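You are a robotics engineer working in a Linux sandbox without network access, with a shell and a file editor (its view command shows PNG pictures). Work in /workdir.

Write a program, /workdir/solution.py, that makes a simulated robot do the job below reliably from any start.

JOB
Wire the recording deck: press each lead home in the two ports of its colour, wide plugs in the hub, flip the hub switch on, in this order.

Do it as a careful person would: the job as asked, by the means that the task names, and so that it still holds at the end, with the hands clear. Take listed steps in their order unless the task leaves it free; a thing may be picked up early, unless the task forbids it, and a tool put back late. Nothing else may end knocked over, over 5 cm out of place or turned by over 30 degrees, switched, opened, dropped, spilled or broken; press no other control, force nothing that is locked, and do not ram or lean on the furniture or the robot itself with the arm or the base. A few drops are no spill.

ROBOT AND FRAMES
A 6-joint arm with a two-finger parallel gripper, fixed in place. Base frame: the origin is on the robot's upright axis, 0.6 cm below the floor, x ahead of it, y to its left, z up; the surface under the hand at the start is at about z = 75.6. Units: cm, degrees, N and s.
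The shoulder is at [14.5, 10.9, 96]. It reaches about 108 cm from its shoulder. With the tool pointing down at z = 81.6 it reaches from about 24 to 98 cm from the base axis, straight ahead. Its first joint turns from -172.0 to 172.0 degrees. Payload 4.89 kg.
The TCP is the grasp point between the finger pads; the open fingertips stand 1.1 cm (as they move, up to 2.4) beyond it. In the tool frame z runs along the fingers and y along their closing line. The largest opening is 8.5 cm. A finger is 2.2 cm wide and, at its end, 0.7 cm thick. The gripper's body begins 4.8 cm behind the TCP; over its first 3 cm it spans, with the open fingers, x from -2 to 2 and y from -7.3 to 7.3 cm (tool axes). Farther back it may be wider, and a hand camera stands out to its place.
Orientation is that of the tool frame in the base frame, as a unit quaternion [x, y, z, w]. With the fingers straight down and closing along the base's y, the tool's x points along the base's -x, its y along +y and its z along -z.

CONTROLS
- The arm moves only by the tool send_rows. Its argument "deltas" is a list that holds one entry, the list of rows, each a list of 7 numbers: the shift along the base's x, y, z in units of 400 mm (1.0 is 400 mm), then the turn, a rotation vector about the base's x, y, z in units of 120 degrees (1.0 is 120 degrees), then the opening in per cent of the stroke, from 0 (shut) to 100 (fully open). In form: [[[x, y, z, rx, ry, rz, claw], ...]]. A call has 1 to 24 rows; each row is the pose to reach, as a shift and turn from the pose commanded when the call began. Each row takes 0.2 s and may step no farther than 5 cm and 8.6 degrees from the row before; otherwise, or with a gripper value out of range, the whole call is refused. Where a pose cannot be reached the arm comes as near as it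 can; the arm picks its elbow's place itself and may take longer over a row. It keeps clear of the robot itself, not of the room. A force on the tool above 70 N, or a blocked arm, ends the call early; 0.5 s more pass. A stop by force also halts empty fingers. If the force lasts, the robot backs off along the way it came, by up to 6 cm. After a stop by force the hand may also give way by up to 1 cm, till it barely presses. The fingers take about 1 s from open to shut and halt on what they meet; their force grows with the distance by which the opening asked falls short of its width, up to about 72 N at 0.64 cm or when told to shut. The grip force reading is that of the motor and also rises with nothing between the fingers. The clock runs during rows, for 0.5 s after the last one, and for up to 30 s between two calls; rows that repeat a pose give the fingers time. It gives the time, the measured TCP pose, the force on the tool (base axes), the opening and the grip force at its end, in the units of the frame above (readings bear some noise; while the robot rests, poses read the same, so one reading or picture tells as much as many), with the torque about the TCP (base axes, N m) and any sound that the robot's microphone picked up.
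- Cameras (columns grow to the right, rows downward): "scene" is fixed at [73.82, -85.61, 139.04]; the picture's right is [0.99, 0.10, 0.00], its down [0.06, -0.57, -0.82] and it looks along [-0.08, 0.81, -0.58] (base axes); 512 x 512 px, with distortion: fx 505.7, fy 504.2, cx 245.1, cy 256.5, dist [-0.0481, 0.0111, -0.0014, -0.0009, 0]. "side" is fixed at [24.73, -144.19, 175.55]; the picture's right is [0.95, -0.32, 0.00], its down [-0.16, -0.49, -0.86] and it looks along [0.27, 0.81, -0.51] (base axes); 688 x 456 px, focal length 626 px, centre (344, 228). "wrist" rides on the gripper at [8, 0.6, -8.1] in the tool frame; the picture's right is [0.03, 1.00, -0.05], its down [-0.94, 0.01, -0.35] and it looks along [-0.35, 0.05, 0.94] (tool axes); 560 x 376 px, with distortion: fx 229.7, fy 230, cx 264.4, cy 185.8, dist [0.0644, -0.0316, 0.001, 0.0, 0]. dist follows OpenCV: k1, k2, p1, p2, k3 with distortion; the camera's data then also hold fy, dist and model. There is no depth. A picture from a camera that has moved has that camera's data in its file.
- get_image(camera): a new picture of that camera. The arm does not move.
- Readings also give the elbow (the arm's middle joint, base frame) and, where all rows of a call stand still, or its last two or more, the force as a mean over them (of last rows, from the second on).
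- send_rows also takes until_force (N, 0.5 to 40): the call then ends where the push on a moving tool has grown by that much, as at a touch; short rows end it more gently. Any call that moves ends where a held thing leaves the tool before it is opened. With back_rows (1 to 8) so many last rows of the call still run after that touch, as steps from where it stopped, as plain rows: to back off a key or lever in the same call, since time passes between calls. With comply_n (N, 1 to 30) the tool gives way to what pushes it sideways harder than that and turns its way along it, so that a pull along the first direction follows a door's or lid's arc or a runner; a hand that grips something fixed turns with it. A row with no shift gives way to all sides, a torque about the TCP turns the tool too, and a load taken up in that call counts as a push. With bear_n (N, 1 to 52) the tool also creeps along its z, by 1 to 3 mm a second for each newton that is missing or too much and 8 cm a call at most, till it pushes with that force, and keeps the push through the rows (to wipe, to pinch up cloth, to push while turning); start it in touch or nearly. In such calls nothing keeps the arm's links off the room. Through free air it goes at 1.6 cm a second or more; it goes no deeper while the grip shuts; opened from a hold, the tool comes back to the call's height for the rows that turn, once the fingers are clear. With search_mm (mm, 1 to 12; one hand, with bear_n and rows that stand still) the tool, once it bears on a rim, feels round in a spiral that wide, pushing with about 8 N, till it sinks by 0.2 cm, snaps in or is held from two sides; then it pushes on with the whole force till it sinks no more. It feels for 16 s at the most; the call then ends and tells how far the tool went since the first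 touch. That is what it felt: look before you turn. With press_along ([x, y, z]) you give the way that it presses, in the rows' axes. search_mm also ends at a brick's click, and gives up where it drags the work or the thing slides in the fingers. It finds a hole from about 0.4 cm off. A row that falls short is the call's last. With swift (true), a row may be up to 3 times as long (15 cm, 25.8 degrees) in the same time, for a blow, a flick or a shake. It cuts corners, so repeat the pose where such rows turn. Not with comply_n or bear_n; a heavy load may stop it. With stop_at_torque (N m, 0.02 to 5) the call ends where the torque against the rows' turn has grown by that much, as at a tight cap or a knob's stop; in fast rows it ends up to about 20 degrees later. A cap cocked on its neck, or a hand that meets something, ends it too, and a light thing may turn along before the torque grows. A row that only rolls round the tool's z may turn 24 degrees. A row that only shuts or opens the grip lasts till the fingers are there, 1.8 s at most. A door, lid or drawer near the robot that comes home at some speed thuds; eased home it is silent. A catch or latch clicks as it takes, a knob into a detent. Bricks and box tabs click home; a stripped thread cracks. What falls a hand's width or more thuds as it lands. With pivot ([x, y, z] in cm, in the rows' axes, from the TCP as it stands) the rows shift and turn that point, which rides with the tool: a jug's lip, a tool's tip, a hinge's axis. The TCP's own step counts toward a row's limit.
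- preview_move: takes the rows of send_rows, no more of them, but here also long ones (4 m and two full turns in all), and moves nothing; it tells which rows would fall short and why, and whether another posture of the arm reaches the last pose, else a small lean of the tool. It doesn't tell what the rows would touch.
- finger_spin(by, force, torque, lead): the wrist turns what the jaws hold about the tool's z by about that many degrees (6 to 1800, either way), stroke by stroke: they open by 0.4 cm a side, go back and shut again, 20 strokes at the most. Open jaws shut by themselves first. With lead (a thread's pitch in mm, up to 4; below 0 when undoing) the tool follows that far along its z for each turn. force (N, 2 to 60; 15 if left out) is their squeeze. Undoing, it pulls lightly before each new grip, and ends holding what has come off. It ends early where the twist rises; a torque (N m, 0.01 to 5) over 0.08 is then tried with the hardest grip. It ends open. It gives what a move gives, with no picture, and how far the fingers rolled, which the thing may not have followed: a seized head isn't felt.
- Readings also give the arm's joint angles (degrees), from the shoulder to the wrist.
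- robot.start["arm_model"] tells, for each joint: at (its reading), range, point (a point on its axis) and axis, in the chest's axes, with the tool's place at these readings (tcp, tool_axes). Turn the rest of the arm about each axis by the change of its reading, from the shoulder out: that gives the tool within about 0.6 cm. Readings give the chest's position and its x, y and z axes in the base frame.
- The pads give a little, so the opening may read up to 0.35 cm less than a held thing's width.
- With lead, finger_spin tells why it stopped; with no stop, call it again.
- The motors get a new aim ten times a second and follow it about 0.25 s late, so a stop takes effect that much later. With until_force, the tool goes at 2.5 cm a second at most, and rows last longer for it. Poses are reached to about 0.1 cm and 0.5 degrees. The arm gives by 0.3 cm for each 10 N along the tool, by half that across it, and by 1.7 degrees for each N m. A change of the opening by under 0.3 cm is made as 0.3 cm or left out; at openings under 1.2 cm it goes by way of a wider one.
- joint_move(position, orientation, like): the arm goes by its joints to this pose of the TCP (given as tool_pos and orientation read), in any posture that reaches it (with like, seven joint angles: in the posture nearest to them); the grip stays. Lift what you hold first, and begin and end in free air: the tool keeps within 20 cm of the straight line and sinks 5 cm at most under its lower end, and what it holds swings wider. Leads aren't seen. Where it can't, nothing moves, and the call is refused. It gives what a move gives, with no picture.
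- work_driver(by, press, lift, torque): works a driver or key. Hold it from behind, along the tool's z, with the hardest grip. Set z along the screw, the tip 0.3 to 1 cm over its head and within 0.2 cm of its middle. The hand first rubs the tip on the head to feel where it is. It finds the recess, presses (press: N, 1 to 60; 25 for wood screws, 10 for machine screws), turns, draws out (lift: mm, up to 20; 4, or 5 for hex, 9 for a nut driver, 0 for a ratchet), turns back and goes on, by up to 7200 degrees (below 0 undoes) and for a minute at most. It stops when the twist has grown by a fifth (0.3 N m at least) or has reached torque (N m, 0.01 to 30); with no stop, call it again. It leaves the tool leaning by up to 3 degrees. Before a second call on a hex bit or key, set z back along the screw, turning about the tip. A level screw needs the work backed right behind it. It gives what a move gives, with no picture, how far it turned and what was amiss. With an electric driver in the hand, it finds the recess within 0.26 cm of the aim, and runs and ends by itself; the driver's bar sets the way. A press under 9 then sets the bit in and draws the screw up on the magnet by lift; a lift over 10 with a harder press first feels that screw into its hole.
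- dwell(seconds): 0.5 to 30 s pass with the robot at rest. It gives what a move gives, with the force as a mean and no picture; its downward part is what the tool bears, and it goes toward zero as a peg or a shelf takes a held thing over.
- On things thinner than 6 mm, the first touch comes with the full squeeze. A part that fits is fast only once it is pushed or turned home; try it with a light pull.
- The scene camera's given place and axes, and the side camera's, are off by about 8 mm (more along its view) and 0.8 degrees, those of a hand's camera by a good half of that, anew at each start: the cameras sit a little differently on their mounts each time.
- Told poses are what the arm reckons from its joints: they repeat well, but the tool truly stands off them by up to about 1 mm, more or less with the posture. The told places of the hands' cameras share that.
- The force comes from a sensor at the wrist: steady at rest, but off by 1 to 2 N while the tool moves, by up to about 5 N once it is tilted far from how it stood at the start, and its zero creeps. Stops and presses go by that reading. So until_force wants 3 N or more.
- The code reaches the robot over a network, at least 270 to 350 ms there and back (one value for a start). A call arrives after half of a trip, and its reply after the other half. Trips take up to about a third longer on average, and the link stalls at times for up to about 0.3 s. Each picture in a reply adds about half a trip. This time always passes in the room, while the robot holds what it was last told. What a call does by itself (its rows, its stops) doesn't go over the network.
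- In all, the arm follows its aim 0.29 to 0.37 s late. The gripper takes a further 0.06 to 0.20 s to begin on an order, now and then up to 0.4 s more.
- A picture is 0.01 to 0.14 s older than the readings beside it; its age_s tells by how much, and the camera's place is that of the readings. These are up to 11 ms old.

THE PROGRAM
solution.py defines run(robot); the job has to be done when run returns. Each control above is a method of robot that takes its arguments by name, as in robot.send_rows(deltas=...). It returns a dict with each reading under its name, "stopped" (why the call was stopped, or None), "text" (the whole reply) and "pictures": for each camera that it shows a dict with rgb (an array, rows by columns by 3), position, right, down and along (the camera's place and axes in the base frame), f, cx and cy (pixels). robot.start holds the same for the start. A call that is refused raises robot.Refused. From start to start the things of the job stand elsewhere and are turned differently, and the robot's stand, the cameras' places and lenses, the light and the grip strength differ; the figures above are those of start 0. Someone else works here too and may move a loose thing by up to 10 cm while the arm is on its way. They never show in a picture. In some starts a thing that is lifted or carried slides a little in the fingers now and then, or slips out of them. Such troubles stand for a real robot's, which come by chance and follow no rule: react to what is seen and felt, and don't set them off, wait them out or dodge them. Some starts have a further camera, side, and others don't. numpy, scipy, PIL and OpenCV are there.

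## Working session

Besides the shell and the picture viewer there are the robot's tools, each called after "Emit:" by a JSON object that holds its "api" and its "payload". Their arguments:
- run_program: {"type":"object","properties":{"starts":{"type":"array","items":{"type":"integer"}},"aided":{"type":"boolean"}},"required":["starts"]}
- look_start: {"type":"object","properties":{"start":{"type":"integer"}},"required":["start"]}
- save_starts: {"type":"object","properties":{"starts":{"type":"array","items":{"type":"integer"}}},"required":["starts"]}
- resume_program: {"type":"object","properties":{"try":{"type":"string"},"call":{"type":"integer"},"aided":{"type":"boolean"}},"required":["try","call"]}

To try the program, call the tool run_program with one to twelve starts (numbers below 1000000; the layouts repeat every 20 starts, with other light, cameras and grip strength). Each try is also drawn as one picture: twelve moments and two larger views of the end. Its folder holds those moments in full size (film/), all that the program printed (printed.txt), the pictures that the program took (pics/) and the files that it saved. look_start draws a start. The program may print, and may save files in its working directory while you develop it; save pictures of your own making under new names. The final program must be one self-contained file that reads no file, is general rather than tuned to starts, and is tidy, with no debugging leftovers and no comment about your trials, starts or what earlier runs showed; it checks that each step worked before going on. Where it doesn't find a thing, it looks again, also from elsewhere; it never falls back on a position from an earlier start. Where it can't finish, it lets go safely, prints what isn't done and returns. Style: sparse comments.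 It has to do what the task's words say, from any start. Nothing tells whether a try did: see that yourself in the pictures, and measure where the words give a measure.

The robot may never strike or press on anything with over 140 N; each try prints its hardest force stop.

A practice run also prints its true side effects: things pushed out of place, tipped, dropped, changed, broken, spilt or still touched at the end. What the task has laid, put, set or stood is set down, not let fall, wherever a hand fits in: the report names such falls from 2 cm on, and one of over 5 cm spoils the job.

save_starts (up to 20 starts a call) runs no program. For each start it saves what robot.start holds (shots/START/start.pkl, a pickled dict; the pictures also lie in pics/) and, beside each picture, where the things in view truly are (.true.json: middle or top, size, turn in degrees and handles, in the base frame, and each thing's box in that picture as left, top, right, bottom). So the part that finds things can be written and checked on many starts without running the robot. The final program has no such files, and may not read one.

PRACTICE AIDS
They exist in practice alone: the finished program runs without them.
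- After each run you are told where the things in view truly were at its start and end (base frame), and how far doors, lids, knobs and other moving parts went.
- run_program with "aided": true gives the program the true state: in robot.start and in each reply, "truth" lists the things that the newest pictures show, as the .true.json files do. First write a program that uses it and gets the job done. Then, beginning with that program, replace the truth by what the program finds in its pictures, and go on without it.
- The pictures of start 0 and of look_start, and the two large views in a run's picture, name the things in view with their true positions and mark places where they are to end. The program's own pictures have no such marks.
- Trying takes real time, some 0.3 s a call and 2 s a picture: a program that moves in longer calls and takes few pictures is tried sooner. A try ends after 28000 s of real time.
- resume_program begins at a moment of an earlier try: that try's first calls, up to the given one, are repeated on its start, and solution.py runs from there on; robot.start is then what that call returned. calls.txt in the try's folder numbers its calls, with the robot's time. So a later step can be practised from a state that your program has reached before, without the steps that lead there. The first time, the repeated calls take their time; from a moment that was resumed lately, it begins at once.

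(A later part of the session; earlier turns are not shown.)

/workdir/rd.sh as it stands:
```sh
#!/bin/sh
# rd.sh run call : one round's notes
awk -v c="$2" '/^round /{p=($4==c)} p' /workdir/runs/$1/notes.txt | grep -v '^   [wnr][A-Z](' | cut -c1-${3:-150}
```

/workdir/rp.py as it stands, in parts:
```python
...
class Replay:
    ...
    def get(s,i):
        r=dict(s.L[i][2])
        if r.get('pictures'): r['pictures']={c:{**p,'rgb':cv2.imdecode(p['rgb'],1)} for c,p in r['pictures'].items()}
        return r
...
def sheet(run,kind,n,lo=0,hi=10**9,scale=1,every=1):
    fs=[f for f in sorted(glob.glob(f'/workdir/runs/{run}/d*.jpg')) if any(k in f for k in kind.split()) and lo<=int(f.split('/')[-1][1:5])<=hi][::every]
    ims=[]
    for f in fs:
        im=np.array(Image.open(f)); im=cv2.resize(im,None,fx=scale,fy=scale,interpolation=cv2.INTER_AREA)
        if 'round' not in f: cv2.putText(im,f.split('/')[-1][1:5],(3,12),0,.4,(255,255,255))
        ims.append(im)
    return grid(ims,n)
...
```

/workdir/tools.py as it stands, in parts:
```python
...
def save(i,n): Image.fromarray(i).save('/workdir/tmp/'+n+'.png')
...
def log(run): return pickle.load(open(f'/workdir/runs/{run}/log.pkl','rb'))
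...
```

View /workdir/runs/015_start5/film.png

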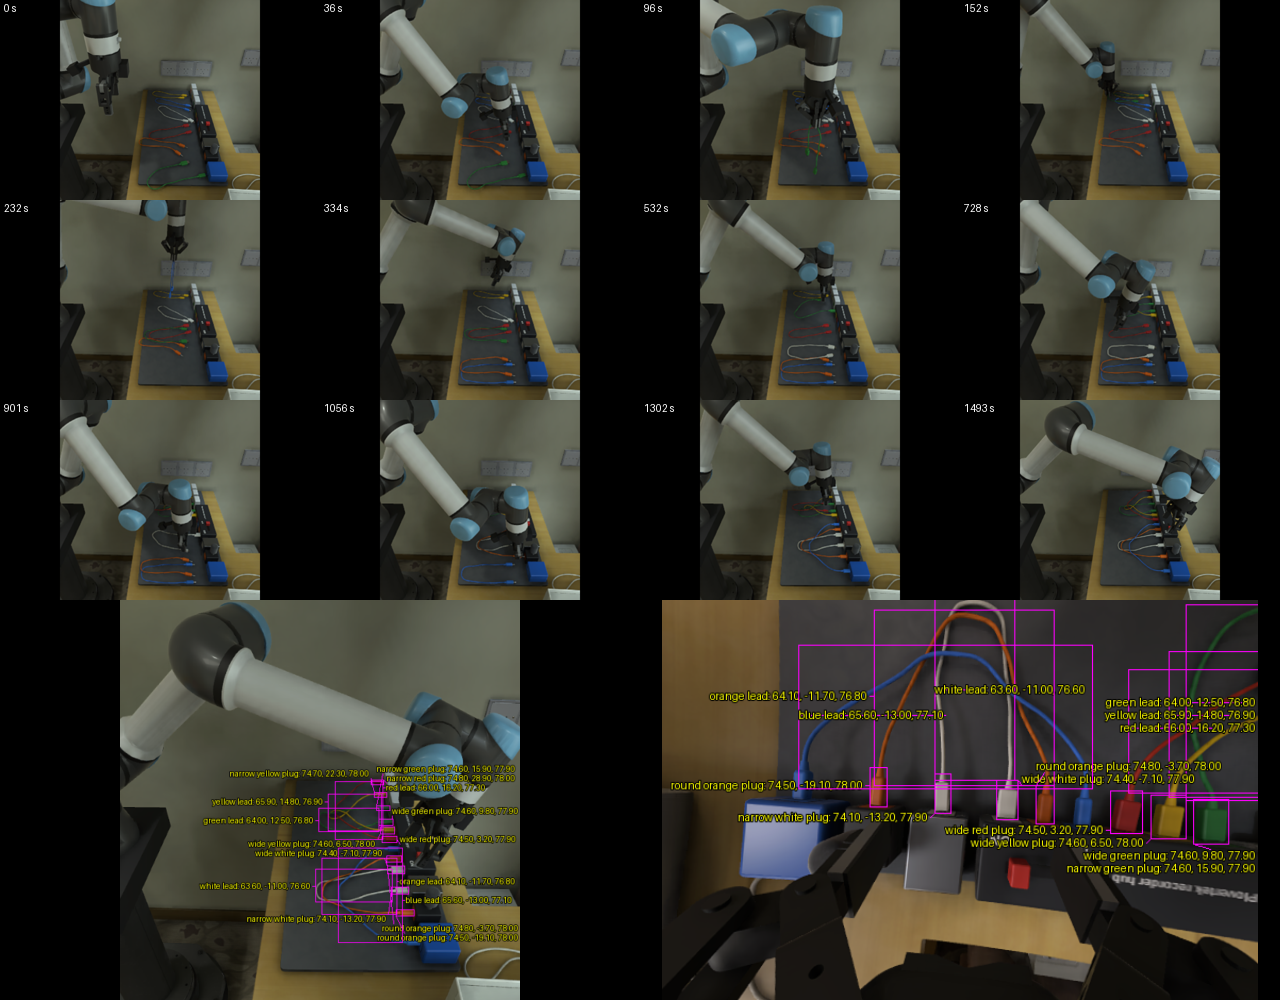

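```bash
cd /workdir && python - <<'EOF'
from rp import *
for run in ('015_start7','015_start8'):
    L=log(run); print([(i) for i,(n,k,r) in enumerate(L) if 'left the tool' in r.get('text','')])
for d in sorted(glob.glob('/workdir/runs/01[35]_*')):
    L=log(d.split('/')[-1]); x=[(i,[l for l in r['text'].split('\n') if 'leant' in l][0][4:]) for i,(n,k,r) in enumerate(L) if 'leant' in r.get('text','')]
    if x: print(d[-11:],len(x),x[:2],x[-1])
    if '015' in d: print(d[-7:],[(i,r.get('heard')) for i,(n,k,r) in enumerate(L) if r.get('heard') not in (None,'snap')])
save(np.vstack([sheet('015_start8','round',3,150,420,0.62),sheet('015_start5','round',3,177,230,0.62),sheet('015_start5','round',3,300,360,0.62)]),'a')
EOF
./rd.sh 015_start8 279; ./rd.sh 015_start8 333; grep plan runs/015_start5/notes.txt | head -13
```

```text
[935]
[469]
/015_start0 9 [(194, 'wrist leant on something, up to 21 N'), (195, 'wrist leant on something, up to 46 N')] (202, 'wrist leant on something, up to 11 N')
_start0 [(597, 'thud')]
_start1 [(554, 'thud'), (593, 'pop')]
_start3 []
_start4 []
_start5 [(652, 'click')]
_start6 [(644, 'click')]
_start7 []
_start8 [(287, 'pop'), (586, 'thud')]
round 10 call 279 t 683 seated 3 latched 3 slid 0.0
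   seat yellow 21.0 [-0.25  0.01 -0.  ] 0.58 [0.99 0.5 ]
   seat green 14.5 [-0.21  0.05 -0.02] 0.74 [0.98 0.99]
  plan 1.9 B[-29,-22]2 O[-32,-23]2 R[-11,4]2 W[-22,-11]1 Y[20,26]1
   wide [-3.29 20.33  0.45] 11 score 0.45 grasp 3.8 cost 4.0
  -> wide yellow to 5.1
   close [-0.05 -0.    0.  ] 1 0.26
   grasp cost 2.88 firm True body True gap 3.24 [-0.14  0.03  0.22] skew -12 lean 8 z 0.45 true [ 1.05 -0.18 -0.07] 5 tilt 90
   landed [-0.02  0.01 -0.03] 
   shut 1.72 77.7 
   carried [ 0.94 -0.06  0.55] 1.69 
   held [0.69 0.05 0.03] pitch -3.4 score 0.55 kept 0.00 true [ 0.33 -0.1  -0.15] -1 tilt 83
      -0.85 [-1.19 -0.03 -0.03] [-11.49   0.44   2.99] 1.69 
   held [ 0.2   0.03 -0.01] pitch 8.1 score 0.54 kept 0.44 true [ 0.13 -0.16 -0.09] 1 tilt 83
   search [-0.5  -0.19  0.12] [-6.53 -0.33  1.53] 1.69 ['the tool went since the first touch: [0.32, -0.23, 0.01]']
      -0.40 [-0.55  0.15 -0.13] [-11.52   6.95   0.9 ] 1.69 
      -0.05 [-0.21  0.11 -0.13] [-13.4    6.75   1.45] 1.69 ['heard: snap']
  shift [0. 0. 0.] [0. 0. 0.] 15 13
round 12 call 333 t 817 seated 4 latched 3 slid 0.0
   seat yellow 21.0 [-0.43 -0.04  0.  ] 0.07 [0.29 0.5 ]
   seat green 14.5 [-0.21  0.03 -0.04] 0.63 [0.98 0.98]
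  plan 1.7 B[-29,-22]2 O[-32,-23]2 R[-11,3]2 W[-22,-11]1 Y[5,13]1
   narrow [-5.36 11.84  0.45] 116 score 0.59 grasp 4.1 cost 4.2
  -> narrow yellow to 21.0
   close [ 0.09  0.45 -0.  ] -18 0.67
   grasp cost 1.23 firm True body True gap 2.34 [-0.45  0.    0.22] skew -0 lean 8 z 0.45 true [-0.33 -0.14  0.74] -1 tilt 65
   landed [ 0.02 -0.01 -0.03] 
   shut 1.35 77.2 
   carried [ 1.4  -0.34  0.41] 1.33 
   held [-0.03 -0.02  0.  ] pitch 0.6 score 0.43 kept 0.33 true [-0.18 -0.03  0.62] -2 tilt 64
      -0.65 [-0.67 -0.03  0.01] [ 1.38 -0.23  0.29] 1.33 
      -0.30 [-0.37  0.02  0.03] [ 1.05 -0.26  0.61] 1.33 
      0.05 [-0.27  0.04  0.11] [-7.56 -1.26  3.1 ] 1.33 
      0.40 [-0.24  0.03  0.14] [-17.43  -1.12   5.89] 1.33 
      0.75 [-0.2   0.06  0.14] [-26.71  -2.61   7.3 ] 1.33 
      lever 0 [-3.28 -0.03 -0.01] [-7.47 -2.47 18.68] 
      lever -3 [-3.27 -0.04 -0.01] [-9.03 -2.99 19.39] 
      lever -6 [-3.34  0.   -0.03] [-10.85  -2.91  18.91] 
      lever -9 [-3.44  0.06 -0.03] [-15.15  -1.13  20.68] 
      lever -12 [-3.6   0.07 -0.03] [-21.64  -2.97  22.09] 
      lever -15 [-3.72  0.09 -0.02] [-25.63  -2.68  22.93] 
      lever -18 [-3.88  0.1  -0.02] [-31.27  -4.18  24.37] 
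   FAILED
  shift [0. 0. 0.] [0. 0. 0.] 14 6
  plan 6.1 B[11,21]2>-27 G[-31,-21]2>5 O[-19,-11]2>-27 R[-9,0]2 W[-0,15]2>-16 Y[22,28]2
  plan 7.2 B[11,21]2>-27 G[18,26]2>-5 O[-19,-11]2 R[-9,0]2 W[0,15]2>-27 Y[22,28]2
  plan 5.2 B[11,21]2>-27 G[-12,-2]2 O[-19,-11]2>-27 R[-9,0]2 W[0,15]2>-16 Y[22,28]2
  plan 4.2 B[-31,-22]2 G[-12,-2]2 O[-19,-11]2>-27 R[-9,0]2 W[-0,14]2>-16 Y[22,28]2
  plan 3.6 B[-31,-22]2 G[-12,-2]2 O[-28,-19]2 R[-8,0]2 W[0,14]2>-16 Y[22,28]2
  plan 3.2 B[-31,-22]2 G[-12,-2]2 O[-28,-20]2 R[-8,0]2 W[-21,-11]1 Y[22,29]2
  plan 1.5 B[-31,-22]2 G[7,17]2 O[-28,-20]2 R[-8,0]2 W[-21,-13]1 Y[22,28]2
  plan 1.5 B[-31,-22]2 G[5,17]1 O[-28,-19]2 R[-8,0]2 W[-21,-13]1 Y[22,28]2
  plan 1.5 B[-31,-22]2 G[2,13]1 O[-28,-20]2 R[-8,0]2 W[-21,-13]1 Y[22,28]2
  plan 1.5 B[-31,-22]2 O[-28,-20]2 R[-8,0]2 W[-21,-13]1 Y[22,28]2
  plan 1.5 B[-31,-22]2 O[-28,-20]2 R[-8,0]2 W[-21,-13]1 Y[20,27]1
  plan 1.5 B[-31,-22]2 O[-28,-20]2 R[-8,0]2 W[-21,-13]1
  plan 1.5 B[-31,-22]2 O[-28,-20]2 R[9,18]2 W[-21,-13]1
```

View /workdir/tmp/a.png

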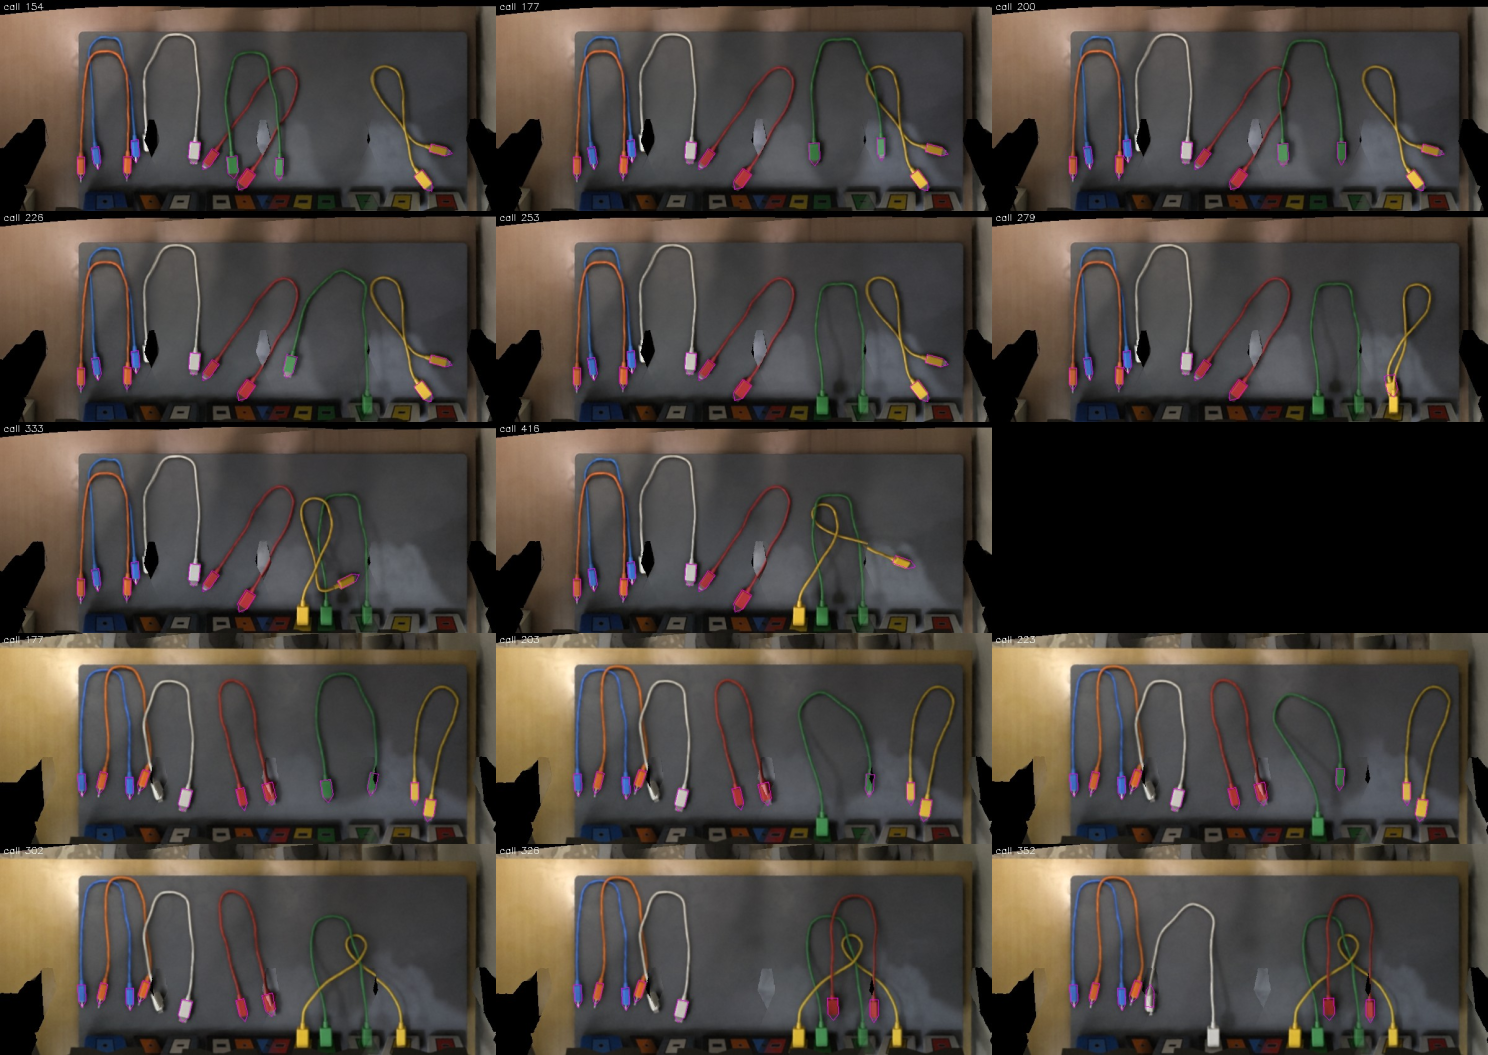

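```bash
cd /workdir && ls && ls src && wc -l src/*.py && cat build.sh && cat src/a_geom.py src/c_arm.py
```

```text
build.sh
ed.py
hd.py
pf.py
pics
rd.sh
rp.py
runs
shots
sm.py
solution.py
src
start0
t1.py
t10.py
t11.py
t2.py
t3.py
t4.py
t5.py
t6.py
t7.py
t8.py
t9.py
tmp
tools.py
tr.py
a_geom.py
b_deck.py
c_arm.py
d_ports.py
dev.py
e_plugs.py
f_grasp.py
f_plan.py
g_job.py
x1.py
x2.py
x3.py
x4.py
  103 src/a_geom.py
   51 src/b_deck.py
   85 src/c_arm.py
  212 src/d_ports.py
   84 src/dev.py
  336 src/e_plugs.py
  247 src/f_grasp.py
   87 src/f_plan.py
  556 src/g_job.py
   47 src/x1.py
   22 src/x2.py
   34 src/x3.py
   29 src/x4.py
 1893 total
#!/bin/sh
# build.sh dev|final
cd /workdir
if [ "$1" = final ]; then cat src/[a-h]_*.py | grep -v '#DEV$' > solution.py; else cat src/[a-h]_*.py src/dev.py > solution.py; fi
python -c "import ast;ast.parse(open('solution.py').read())" && wc -l solution.py
"""Wire the recording deck: seat the twelve plugs in their ports, then slide the hub switch on.

Lengths are in cm. The deck frame has its origin on the deck's top under the middle of the
row of ports, x into the ports, y along the row and z up.
"""
from collections import Counter, namedtuple
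from functools import lru_cache
from itertools import permutations, product

import cv2
import numpy as np
from scipy import ndimage
from scipy.optimize import least_squares
from scipy.spatial import cKDTree
from scipy.spatial.transform import Rotation

TABLE_Z = 75.6
DECK_SIZE = (33.0, 63.0)
DECK_THICK = 0.8
FACE_FROM_MIDDLE = 10.5


def rot(axis, degrees):
    return Rotation.from_euler(axis, degrees, degrees=True).as_matrix()


def rotvec(vector):
    return cv2.Rodrigues(np.asarray(vector, float))[0]


def wrap(degrees):
    return (degrees + 180) % 360 - 180


class Pose:
    """A rigid frame: p is its origin and the columns of R are its axes."""

    def __init__(self, p=(0, 0, 0), R=np.eye(3)):
        self.p, self.R = np.array(p, float), np.array(R, float)

    def __call__(self, points):
        return np.asarray(points, float) @ self.R.T + self.p

    def __mul__(self, other):
        return Pose(self(other.p), self.R @ other.R)

    def inv(self):
        return Pose(-self.p @ self.R, self.R.T)

    def shifted(self, x=0.0, y=0.0, z=0.0):
        return Pose(self.p + (x, y, z), self.R)

    @property
    def yaw(self):
        return np.degrees(np.arctan2(self.R[1, 0], self.R[0, 0]))


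def between(start, goal, step, turn):
    """Poses on the way to the goal, at most so many cm and degrees apart."""
    spin = Rotation.from_matrix(goal.R @ start.R.T).as_rotvec()
    count = int(max(np.linalg.norm(goal.p - start.p) / step, np.degrees(np.linalg.norm(spin)) / turn)) + 1
    return [Pose(start.p + t * (goal.p - start.p), rotvec(t * spin) @ start.R)
            for t in np.arange(1, count + 1) / count]


def lattice(xs, ys, zs):
    return np.stack(np.meshgrid(xs, ys, zs, indexing="ij"), -1).squeeze()


def sample(image, uv, outside=0.0):
    flat = uv.reshape(-1, 2).astype(np.float32)
    count = len(flat)
    flat = np.resize(flat, (count // 1024 + 1, 1024, 2))
    values = cv2.remap(image, flat, None, cv2.INTER_LINEAR, borderValue=(outside,) * 4)
    values = values.reshape((-1,) + image.shape[2:])[:count]
    return values.reshape(uv.shape[:-1] + image.shape[2:])


class View:
    """A picture with its lens; pose is the camera's place in the frame worked in."""

    def __init__(self, picture):
        self.rgb = np.asarray(picture["rgb"], np.float32)
        axes = np.array([picture["right"], picture["down"], picture["along"]], float).T
        self.told = Pose(picture["position"], Rotation.from_matrix(axes).as_matrix())
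        self.pose = self.told
        self.focal = np.array([picture["f"], picture.get("fy", picture["f"])], float)
        self.centre = np.array([picture["cx"], picture["cy"]], float)
        self.dist = np.array(picture.get("dist", np.zeros(5)), float)
        self.clear = np.ones(self.rgb.shape[:2], np.float32)

    def project(self, points, pose=None):
        pose = pose or self.pose
        q = (np.asarray(points, float) - pose.p) @ pose.R
        depth = np.maximum(q[..., 2], 1e-3)
        x, y = q[..., 0] / depth, q[..., 1] / depth
        k1, k2, p1, p2, k3 = self.dist
        r2 = np.minimum(x * x + y * y, 2.6)
        gain = 1 + r2 * (k1 + r2 * (k2 + r2 * k3))
        x, y = np.clip(x, -9, 9), np.clip(y, -9, 9)
        u = x * gain + 2 * p1 * x * y + p2 * (r2 + 2 * x * x)
        v = y * gain + 2 * p2 * x * y + p1 * (r2 + 2 * y * y)
        return np.stack([u, v], -1) * self.focal + self.centre


TOOL_DOWN = np.diag([-1.0, 1.0, -1.0])
STROKE = 8.52


def attitude(yaw=0.0, lean=0.0, roll=0.0):
    """Tool axes; with a lean the fingers point toward the ports and the hand stays back."""
    return rot("z", yaw) @ rot("x", roll) @ rot("y", -lean) @ TOOL_DOWN


class Arm:
    """The robot's controls, with all poses in one working frame."""

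    def __init__(self, robot):
        self.robot = robot
        self.frame = Pose()
        self.reply = robot.start
        self.aim = self.home = self.measured()
        self.gap = robot.start["opening"]
        self.told_mount = self.aim.inv() * View(robot.start["pictures"]["wrist"]).told
        self.mount_fix = Pose()
        self.latched = 0

    def measured(self):
        return Pose(self.reply["tool_pos"], Rotation.from_quat(self.reply["orientation"]).as_matrix())

    @property
    def pose(self):
        return self.frame.inv() * self.measured()

    @property
    def force(self):
        return np.asarray(self.reply.get("mean force", self.reply["force"])) @ self.frame.R

    @property
    def mount(self):
        return self.told_mount * self.mount_fix

    def heard(self, sound):
        return sound in str(self.reply.get("heard"))

    def listen(self, reply):
        """Counts the plugs that are fast: each snaps as it goes home and pops as it comes loose."""
        sounds = str(reply.get("heard"))
        self.latched += sounds.count("snap") - sounds.count("pop")
        return reply

    def send(self, poses, **options):
        """Runs through the poses, a row each; tells whether the call was stopped."""
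        poses = [self.frame * pose for pose in poses]
        for first in range(0, len(poses), 24):
            part = poses[first:first + 24]
            rows = [[*(pose.p - self.aim.p) / 40,
                     *Rotation.from_matrix(pose.R @ self.aim.R.T).as_rotvec(degrees=True) / 120,
                     np.clip(100 * self.gap / STROKE, 0, 100)] for pose in part]
            self.reply = self.listen(self.robot.send_rows(deltas=[np.array(rows).tolist()], **options))
            self.aim = part[-1]
            if self.reply["stopped"]:
                self.aim = self.measured()
                return True
        return False

    def move(self, *goals, step=4.0, turn=8.0, rest=1, gap=None, **options):
        if gap is not None:
            self.gap = gap
        here, poses = self.frame.inv() * self.aim, []
        for goal in goals:
            poses += between(here, goal, step, turn)
            here = goal
        return self.send(poses + [here] * rest, **options)

    def picture(self, camera):
        return View(self.listen(self.robot.get_image(camera=camera))["pictures"][camera])

    def look(self):
        self.aim = self.measured()
        view = self.picture("wrist")
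        view.gap = self.reply["opening"]
        return self.place(view)

    def place(self, view):
        view.pose = self.frame.inv() * view.told * self.mount_fix
        mask_fingers(view, view.pose * self.mount.inv(), view.gap)
        return view
```

```bash
cd /workdir && cat src/g_job.py | head -420
```

```text
CARRY_Z = 4.4
CARRY_X = -8.0
TRAVEL_Z = 10.5
HANGING_Z = 29.0
TURNING_Y = 19.0
PROBE_FORCE, PRESS_FORCE = 8.0, 26.0
SLEEVE_GAP = 0.8
SLIDER_TOP = 7.0
ROUNDS = 60
UNHEARD = 4
OVERVIEW = [(-15, y, 22) for y in (-28, -10, 8, 24)]
WIDE_SEARCH = [(-23, y, 24) for y in (24, 8, -9, -26, -38)] + [(-8, y, 22) for y in (-34, -17, 0, 16)]
LAYING_X = -4.5
LAYING_PATH = [(0, HANGING_Z - SHUT_REACH), (0, 22), (0.14, 20.5), (0.37, 18), (0.65, 14), (0.88, 7), (1, 1.2)]


def mask_fixtures(view, deck):
    """Leaves in the view's free area only what may show loose leads."""
    mask = np.zeros(view.clear.shape, np.uint8)
    solids = [lattice((0.05, 7), (y, y + 4), (0, 7)).reshape(-1, 3) for y in range(-32, 32, 4)]
    solids += [seat(port)(part) for port in deck.seated for part in plug_parts(port.kind, 0.15)[:2]]
    for corners in solids:
        if ((corners - view.pose.p) @ view.pose.R[:, 2]).min() > 1:
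            paint(view, corners, mask)
    view.free = view.clear * (1 - mask)
    return view


def best_fit(plug, views, spread, changes):
    """The best of several fits that begin at these changes of the plug's pose."""
    fits = [fit_plug(plug._replace(pose=plug.pose * change), views, plug.pose, spread) for change in changes]
    fits = [fit._replace(score=fit.score * coverage(fit, views, body_points(fit.kind)) ** 0.5) for fit in fits]
    return max(fits, key=lambda fit: fit.score - 0.15 * np.linalg.norm(fit.pose.p - plug.pose.p))


class Hand:
    """The moves that the job is made of."""

    def __init__(self, arm, deck):
        self.arm, self.deck = arm, deck

    def route(self, goal, **options):
        """Goes to the goal, by way of the deck's middle where the hand would sweep the wall."""
        here = self.arm.pose
        turn = heading(goal) - heading(here)
        if abs(turn) < 150 and all(self.deck.fits(pose, 2, WALL_Y + 0.5) for pose in between(here, goal, 2, 8)):
            return self.arm.move(goal, **options)
        first, last = (pose.shifted(y=min(TURNING_Y - pose.p[1], 0)) for pose in (here, goal))
        halfway = Pose((first.p + last.p) / 2, attitude(heading(here) + turn / 2))
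        return self.arm.move(first, halfway, last, goal, **options)

    def rise(self):
        """Takes the empty hand up; if a cord holds it back, it goes down again and opens wider."""
        here = self.arm.pose
        for gap in (None, 3, 6) if here.p[2] < TRAVEL_Z - 1 else ():
            if gap:
                self.arm.move(here.shifted(z=0.5), step=0.5, rest=4, gap=gap, until_force=6)
            if not self.arm.move(here.shifted(z=TRAVEL_Z - here.p[2]), step=1, rest=0, until_force=8):
                break
            note('   rise stopped', self.arm.force, extra(self.arm.reply)) #DEV

    def look_from(self, stations):
        self.rise()
        if abs(stations[0][1] - self.arm.pose.p[1]) > abs(stations[-1][1] - self.arm.pose.p[1]):
            stations = stations[::-1]
        views, axes = [], attitude(0, 3 + np.degrees(np.arcsin(self.arm.mount.R[0, 2])))
        for station in stations:
            self.route(Pose(station - axes @ self.arm.mount.p, axes), step=4.9, rest=2, gap=STROKE)
            views.append(self.arm.look())
        return views

    def descend(self, tool, gap, leeway):
        """Brings the open fingers down round something; False if they land too high."""
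        arm = self.arm
        self.route(tool.shifted(z=5.5), gap=gap, rest=0 if arm.gap < 5 else 3)
        if not arm.move(tool.shifted(z=1.2), step=0.5, rest=0, until_force=6):
            arm.move(tool, step=0.25, until_force=5)
        note('   landed', arm.pose.p - tool.p, extra(arm.reply)) #DEV
        return arm.pose.p[2] - tool.p[2] < leeway

    def grip(self, tool, gap, leeway):
        arm = self.arm
        if not self.descend(tool, gap, leeway):
            return False
        arm.move(gap=0, rest=3)
        note('   shut', arm.reply['opening'], arm.reply['gripper_force'], extra(arm.reply)) #DEV
        if arm.reply["opening"] < 0.08:
            self.release()
            return False
        return True

    def carry(self, goal):
        """Takes what is held to the goal, low over the deck; False if it snags or slips out."""
        here = self.arm.pose
        lifted = here.shifted(x=min(CARRY_X + 2 - here.p[0], 0), z=max(goal.p[2] - here.p[2], 0))
        stopped = (self.arm.move(lifted, step=0.5, rest=0, until_force=9)
                   or self.route(goal, step=2, rest=2, until_force=9))
        note('   carried', self.arm.force, self.arm.reply['opening'], extra(self.arm.reply)) #DEV
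        return not stopped

    def release(self):
        self.arm.move(gap=max(self.arm.reply["opening"] + 0.7, 1.3), rest=3)

    def lower(self, height):
        """Sets what is held down on the deck right below and lets go."""
        here = self.arm.pose
        self.arm.move(here.shifted(z=height - here.p[2]), step=0.4, until_force=5)
        self.release()

    def lay_loop(self, lead, place, goal, flip):
        """Lifts a lead by the bend held at this place and lays it at the goal, plugs first."""
        arm, gripped = self.arm, self.arm.pose
        hold = Pose(R=rot("z", 180 * flip)) * place.inv() * gripped
        top = gripped.shifted(*(lead.ends.mean(0) - place.p)[:2] / 2, HANGING_Z - gripped.p[2])
        top.p[1] = min(top.p[1], max(gripped.p[1], TURNING_Y))
        if arm.move(top, step=2, rest=0, until_force=7) and np.linalg.norm(arm.force) > 3:
            note('   snagged', arm.pose.p, arm.force, extra(arm.reply)) #DEV
            arm.move(gripped.shifted(z=2), step=1)
        else:
            note('   up', arm.reply['opening'], arm.force, 'flip', flip, extra(arm.reply)) #DEV
            while goal[1] > 0 and not self.deck.fits(Pose(goal) * hold, PINCH_GAP):
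                goal = goal - (0, 0.5, 0)
            path = [Pose((LAYING_X + share * (goal[0] - LAYING_X), goal[1], z)) * hold for share, z in LAYING_PATH]
            arm.move(top, step=1.5, rest=0)
            self.route(path[0].shifted(x=-4), step=2.2, rest=0)
            arm.move(path[0], step=0.8, rest=4)
            arm.move(*path[1:], step=1.3, rest=0)
        self.lower(gripped.p[2] + 0.2)

    def roll_over(self, plug, gripped, first_side):
        """Tilts a plug that lies on its side past its balance and lets it go."""
        for side in (first_side, -first_side):
            axis = flat(plug.pose)
            tilted = axis.shifted(z=1.35) * Pose(R=rot("x", 50 * side)) * axis.inv() * gripped
            if self.deck.fits(tilted, 2, WALL_Y - 8):
                self.arm.move(gripped.shifted(z=1.6), tilted.shifted(z=0.4), tilted, step=0.4, turn=4, until_force=7)
                self.arm.move(self.arm.pose.shifted(z=0.4), gap=self.arm.reply["opening"] + 1, rest=4)
                self.arm.move(self.arm.pose * Pose((0, 0, -4)), step=0.5, rest=0)
                note('   rolled', side, self.arm.force) #DEV
                return
        self.carry(gripped.shifted(-1, -4 * np.sign(gripped.p[1]), CARRY_Z - 1))
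        self.lower(gripped.p[2])

    def push(self, home, tip):
        """Pushes step by step, and harder only once the tip is in; True if the plug has entered."""
        arm = self.arm
        enough = -0.35 if self.deck.slid > 1 else 0.03
        depth = max(arm.pose.p[0] - home.p[0] + 0.1, 0.15 - tip)
        for _ in range(14):
            stopped = arm.move(home.shifted(x=depth), step=0.2, rest=2)
            reached, force = arm.pose.p[0] - home.p[0], -arm.force[0]
            note(f'      {depth:.2f}', arm.pose.p - home.p, arm.force, arm.reply['opening'], extra(arm.reply)) #DEV
            if arm.heard("snap") or force > PRESS_FORCE or reached > (enough if force > PROBE_FORCE else 0.7):
                break
            if stopped or (force > PROBE_FORCE and reached < 0.22 - tip):
                return False
            depth += np.clip(0.25 - reached, 0.2, 0.35)
        return True

    def press(self, port, hold, search):
        """Brings the held plug before its port and pushes it in; True if it has entered."""
        arm, deck, width = self.arm, self.deck, 2 * port.kind.half_width
        for _ in range(3):
            entry = deck.entry(port, hold, width)
            if not entry:
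                return False
            home = entry * hold.inv()
            before = home.shifted(x=-port.kind.tip - 0.4)
            above = before.shifted(x=-0.3, z=max(arm.pose.p[2] - before.p[2], 0))
            if not arm.move(above, before, step=0.5, until_force=5):
                break
            note('   blocked', arm.pose.p - before.p, arm.force, extra(arm.reply)) #DEV
            flank = arm.pose(hand_points(round(width, 1)))[:, 1].max()
            if flank > WALL_Y - 1.5 and arm.pose.p[1] < before.p[1] - 0.05:
                deck.wall_felt = flank - 0.2
        else:
            return False
        if search:
            arm.move(rest=3, bear_n=9, search_mm=6, press_along=arm.frame.R[:, 0].tolist())
            arm.aim = arm.measured()
            note('   search', arm.pose.p - home.p, arm.force, arm.reply['opening'], extra(arm.reply, 100)) #DEV
            if arm.heard("snap"):
                return True
            home = home.shifted(0, *(arm.pose.p - home.p)[1:])
        return self.push(home, port.kind.tip)

    def lever(self, port, middle):
        """Presses home a plug that lies between the open fingers, its middle at this x.

        The fingers tip forward against its shoulders while their ends pin the light deck down."""
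        arm = self.arm
        edge = Pose((-PAD_HALF, 0, SHUT_REACH))

        def stance(x, z, lean=0.0):
            return Pose((x, port.y, z), attitude(0, lean)) * edge.inv()

        behind = middle - BODY_HALF - 0.7
        arm.move(stance(behind, PORT_Z - 0.5), step=0.4, until_force=7)
        arm.move(gap=SLEEVE_GAP, rest=4)
        arm.move(stance(behind, 1.3), step=0.3, until_force=6)
        if arm.move(stance(behind + 1.5, 1.3), step=0.1, until_force=4):
            x = (arm.pose * edge).p[0] - 0.12
            arm.move(stance(x, 1.3))
            arm.move(stance(x, -0.3), step=0.2, until_force=6)
            floor = (arm.pose * edge).p[2]
            for lean in range(0, -19, -3):
                if lean < -10 and not self.deck.fits(stance(x, floor, lean), SLEEVE_GAP, np.inf):
                    break
                arm.move(stance(x, floor - 0.9, lean), step=0.2, turn=1.5, rest=2)
                note(f'      lever {lean}', (arm.pose * edge).p - (0, port.y, 0), arm.force, extra(arm.reply)) #DEV
                if arm.heard("snap") or arm.force[0] < -PRESS_FORCE:
                    break
            arm.move(stance(x - 0.3, floor + 0.3), step=0.3, turn=4, rest=0)
        self.release()

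    def seated_grip(self, port, plug):
        """The tool's pose round the body of a plug that sits in its port."""
        return Pose((plug.pose.p[0], port.y, PORT_Z)) * hand_at((-0.45, 0), -0.45, 0, 8)

    def press_again(self, port, plug):
        if self.descend(self.seated_grip(port, plug), 2 * port.kind.half_width + 0.8, 0.3):
            self.lever(port, plug.pose.p[0])

    def withdraw(self, port, plug):
        """Takes a plug that won't go home out of its port and lays it down in front of it."""
        tool = self.seated_grip(port, plug)
        if self.grip(tool, 2 * port.kind.half_width + 0.8, 0.3):
            self.arm.move(tool.shifted(x=-2), tool.shifted(x=-7, y=min(24 - port.y, 0)), step=0.3, until_force=30)
            self.lower(tool.p[2] - PORT_Z + 0.5)


class Job(Hand):
    """Looks the deck over, does one step, and so on, until every plug is seen in its port."""

    def __init__(self, arm, deck):
        super().__init__(arm, deck)
        self.setbacks, self.shifts, self.levels, self.doubts = Counter(), Counter(), Counter(), Counter()
        self.tried = []
        self.views, self.tops, self.plugs, self.leads = [], {}, [], []

    def overview(self):
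        """Looks the deck over, and keeps the frame on it if it has slid."""
        arm, deck = self.arm, self.deck
        places = lattice(0, [port.y for port in deck.ports], PORT_Z)
        for attempt in range(4):
            views = self.look_from(OVERVIEW)
            shift, agreeing = deck_shift(views, places)
            slid = np.linalg.norm(shift(places) - places, axis=1).max()
            if agreeing >= 3:
                arm.frame = arm.frame * shift
                deck.slid += slid * (slid > 0.15)
            elif attempt:
                locate(arm)
            deck.frame = arm.frame
            if agreeing >= 10 or (agreeing >= 5 and slid < 0.3):
                break
        return [read_colours(arm.place(view)) for view in views]

    def plug_at(self, port, views):
        """The plug that the views show in this port, or None."""
        body = body_points(port.kind)
        views = sorted(views, key=lambda v: abs(v.pose.p[1] - port.y) - 30 * seen(v, seat(port)(body)).mean())[:2]
        plug = best_fit(Plug(port.colour, port.kind, seat(port), 0), views, (0.6, 0.08, 0.05, 2, 2, 2),
                        [Pose((x, 0, 0)) for x in (0, -0.5, -1)])
        shown = [coverage(plug, [view], body) for view in views]
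        note(f'   seat {port.colour} {port.y:.1f}', plug.pose.p - seat(port).p, round(plug.score, 2), np.array(shown)) if abs(plug.pose.p[0] + 1.35) > 0.14 or plug.score < 0.35 or max(shown) < 0.8 or min(shown) < 0.45 else 0 #DEV
        return plug if np.mean(shown) > (0.2 if self.arm.latched >= len(self.deck.seated) else 0.5) else None

    def check_seats(self, views):
        """Forgets plugs that have left their ports, and sees to one that isn't fast; True if all are."""
        found = {port: plug for port in self.deck.seated if (plug := self.plug_at(port, views))}
        self.deck.seated = set(found)
        self.arm.latched = min(self.arm.latched, len(found))
        if self.arm.latched == len(found):
            return True
        port = max(found, key=lambda p: self.doubts[p] + 0.02 * self.levels[p.colour] - found[p].pose.p[0])
        note(f'  -> again {port.colour} {port.y:.1f}', self.doubts[port]) #DEV
        if self.doubts[port] < -1:
            self.arm.latched = len(found)
        elif self.doubts[port] == UNHEARD - 1:
            self.withdraw(port, found[port])
        else:
            self.press_again(port, found[port])
        self.doubts[port] -= 1
        if self.arm.latched >= len(found):
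            self.doubts.clear()
        return False

    def read_leads(self, views):
        """Finds the leads that aren't wired yet; True if all of them are in sight."""
        self.views = [mask_fixtures(view, self.deck) for view in views]
        self.tops = top_maps(self.views)
        self.plugs = find_plugs(self.views, self.tops, self.deck.vacant)
        colours = sorted({port.colour for port in self.deck.vacant})
        self.leads = [lead for c in colours if (lead := find_lead(c, self.tops[c], self.plugs))]
        return len(self.leads) == len(colours)

    def grasp_for(self, plug, port, close=(), seen_as=None):
        others = [other for other in self.plugs if other is not plug]
        return plan_grasp(seen_as or plug, port, others, [*close, *self.views], self.deck, self.tried)

    def options(self, lead):
        """The lead's loose plugs, each with a cost, its port and its grasp, the best first."""
        ports = sorted((port for port in self.deck.vacant if port.colour == lead.colour), key=lambda p: p.y)
        options = []
        for plug in sorted(lead.plugs, key=lambda plug: plug.pose.p[1]):
            port = next(port for port in ports if port.kind == plug.kind)
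            ports.remove(port)
            grasp = self.grasp_for(plug, port)
            cost = grasp.cost + 0.01 * abs(plug.pose.p[1] - port.y) + 0.5 * self.setbacks[port]
            if not grasp.firm:
                cost += 0.5 * free_spots(plug.colour, plug.pose.p, self.leads, self.tops, self.deck)[1][0]
            for mate in (other for other in lead.plugs if other is not plug):
                before, after = plug.pose.p[1] - mate.pose.p[1], port.y - mate.pose.p[1]
                cost += grasp.firm * (3 * ramp(abs(after), 3.5, 1.5) + 0.9 * (before * after < 0)
                                      + 0.12 * max(abs(after) - 18, 0))
            note(f'   {plug.kind.name}', plug.pose.p, f'{plug.pose.yaw:.0f} score {plug.score:.2f} grasp {grasp.cost:.1f} cost {cost:.1f}') #DEV
            if grasp.cost < 6:
                options.append((cost, plug, port, grasp))
        return sorted(options, key=lambda option: option[0])

    def pick(self, plug, port, grasp):
        """Looks again from close by and grips the plug; returns it with the grasp used, or None."""
        arm = self.arm
        self.route(grasp.tool.shifted(z=TRAVEL_Z - grasp.tool.p[2]), gap=4.5, rest=0)
        arm.move(grasp.tool.shifted(z=5.5), step=2, rest=2)
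        close = mask_fixtures(read_colours(arm.look()), self.deck)
        again = best_fit(plug, [close], (0.4, 0.4, 0.03, 1, 1, 12), [Pose()])
        note('   close', (plug.pose.inv() * again.pose).p, round(again.pose.yaw - plug.pose.yaw), round(again.score, 2)) #DEV
        if again.score < 0.2:
            return None
        grasp = self.grasp_for(plug, port, [close], again)
        if not grasp.tool:
            return None
        show_grasp(self, again, grasp, close) #DEV
        return (again, grasp) if self.grip(grasp.tool, grasp.gap + 0.05, 0.45 if grasp.on_body else 0.25) else None

    def lay_aside(self, plug, gripped):
        """Lays the plug down in a free place, pointing at the ports as far as the wrist allows."""
        hold = plug.pose.inv() * gripped
        level = plug.pose.p[2] - on_ground(plug.pose.p)[2]
        spots = free_spots(plug.colour, plug.pose.p, self.leads, self.tops, self.deck)[0]
        for spot, share in product(spots, (1, 0.7, 0.4, 0)):
            turn = -share * plug.pose.yaw
            tool = Pose((*spot[:2], level), rot("z", turn) @ plug.pose.R) * hold
            if abs(heading(gripped) + turn) < 175 and self.deck.fits(tool, 2.4):
                note('   aside', spot[:2], share) #DEV
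                self.carry(tool.shifted(z=CARRY_Z - 1))
                break
        self.lower(gripped.p[2] + 0.05)

    def held(self, plug, hold):
        """The plug's pose in the tool frame, corrected if a new picture shows that it has slid."""
        view = read_colours(self.arm.look())
        plug = plug._replace(pose=self.arm.pose * hold)
        changes = [Pose((x, 0, 0), rot("y", pitch)) for x in (0, -0.6, 0.6) for pitch in (0, -15, 15)]
        kept = best_fit(plug, [view], (0.08, 0.05, 0.03, 1, 1.5, 2), [Pose()])
        slid = best_fit(plug, [view], (0.3, 0.05, 0.06, 1, 5, 2), changes)
        fit = slid if slid.score > max(kept.score + 0.05, 0.4) else kept
        show_held(self, kept, hold, slid, view) #DEV
        return centred(fit.pose, self.arm.pose)

    def wire(self, plug, port, grasp):
        """One go at a plug: it ends in its port or on the deck. True if that was the plan."""
        arm = self.arm
        picked = self.pick(plug, port, grasp)
        if not picked:
            return False
        (plug, grasp), gripped = picked, arm.pose
        misfit = (arm.reply["opening"] - 2 * plug.kind.half_width) / (0.06 + 0.015 * self.setbacks[port])
        if grasp.firm and misfit < -1:
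            self.roll_over(plug, gripped, (-1) ** self.setbacks[port])
            return False
        if not grasp.firm or misfit > 1:
            self.lay_aside(plug, gripped)
            return not grasp.firm
        hold = centred(plug.pose, gripped)
        waiting = Pose((CARRY_X, min(port.y, 25), CARRY_Z)) * hold.inv()
        if not self.carry(waiting) or arm.reply["opening"] < 0.8:
            self.lower(gripped.p[2])
            return False
        latched = arm.latched
        for search in (False, True):
            hold = self.held(plug, hold)
            if self.press(port, hold, search) or arm.move(arm.pose.shifted(x=-2.5), step=0.4, until_force=11):
                arm.move(arm.pose)
                self.release()
                if arm.latched <= latched:
                    self.lever(port, (arm.pose * hold).p[0])
                self.deck.seated.add(port)
                self.doubts[port] = UNHEARD * (arm.latched <= latched)
                return arm.latched > latched
            arm.move(waiting, step=1, rest=2)
        self.lay_aside(plug, gripped)
        return False

    def pinch(self, lead, wish):
        """Grips the cord near where the wish costs least; returns that place, or None."""
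        x, y, _ = lead.cord[wish(lead.cord).argmin()]
        close = read_colours(self.look_from([(min(x, -11), min(y, 24), 19)])[0])
        cost, place, tool = plan_pinch(lead, wish, close, self.deck, self.tried)
        note(f'   pinch {cost:.1f}', np.array([x, y]), *((place.p, round(place.yaw), round(heading(tool))) if tool else ())) #DEV
        if cost > 4:
            return None
        show_pinch(tool, close) #DEV
        self.tried.append(tool)
        return place if self.grip(tool, PINCH_GAP, 0.3) else None

    def relocate(self, lead, middle, leeway):
        """Moves a whole lead, by the bend of its loop, to about this y."""
        reach = distance_to(lead.ends, lead.cord)
        bend = reach[reach < LOOP_LENGTH + 3].max()
        goal = loop_place(lead.colour, middle, leeway, self.tops)
        note(f'  -> move {lead.colour}', goal[:2]) #DEV
        self.shifts[lead.colour] += 1
        place = self.pinch(lead, lambda points: 0.6 * abs(distance_to(lead.ends, points) - bend))
        if place:
            self.lay_loop(lead, place, goal, self.deck.crossed(lead, place))
```

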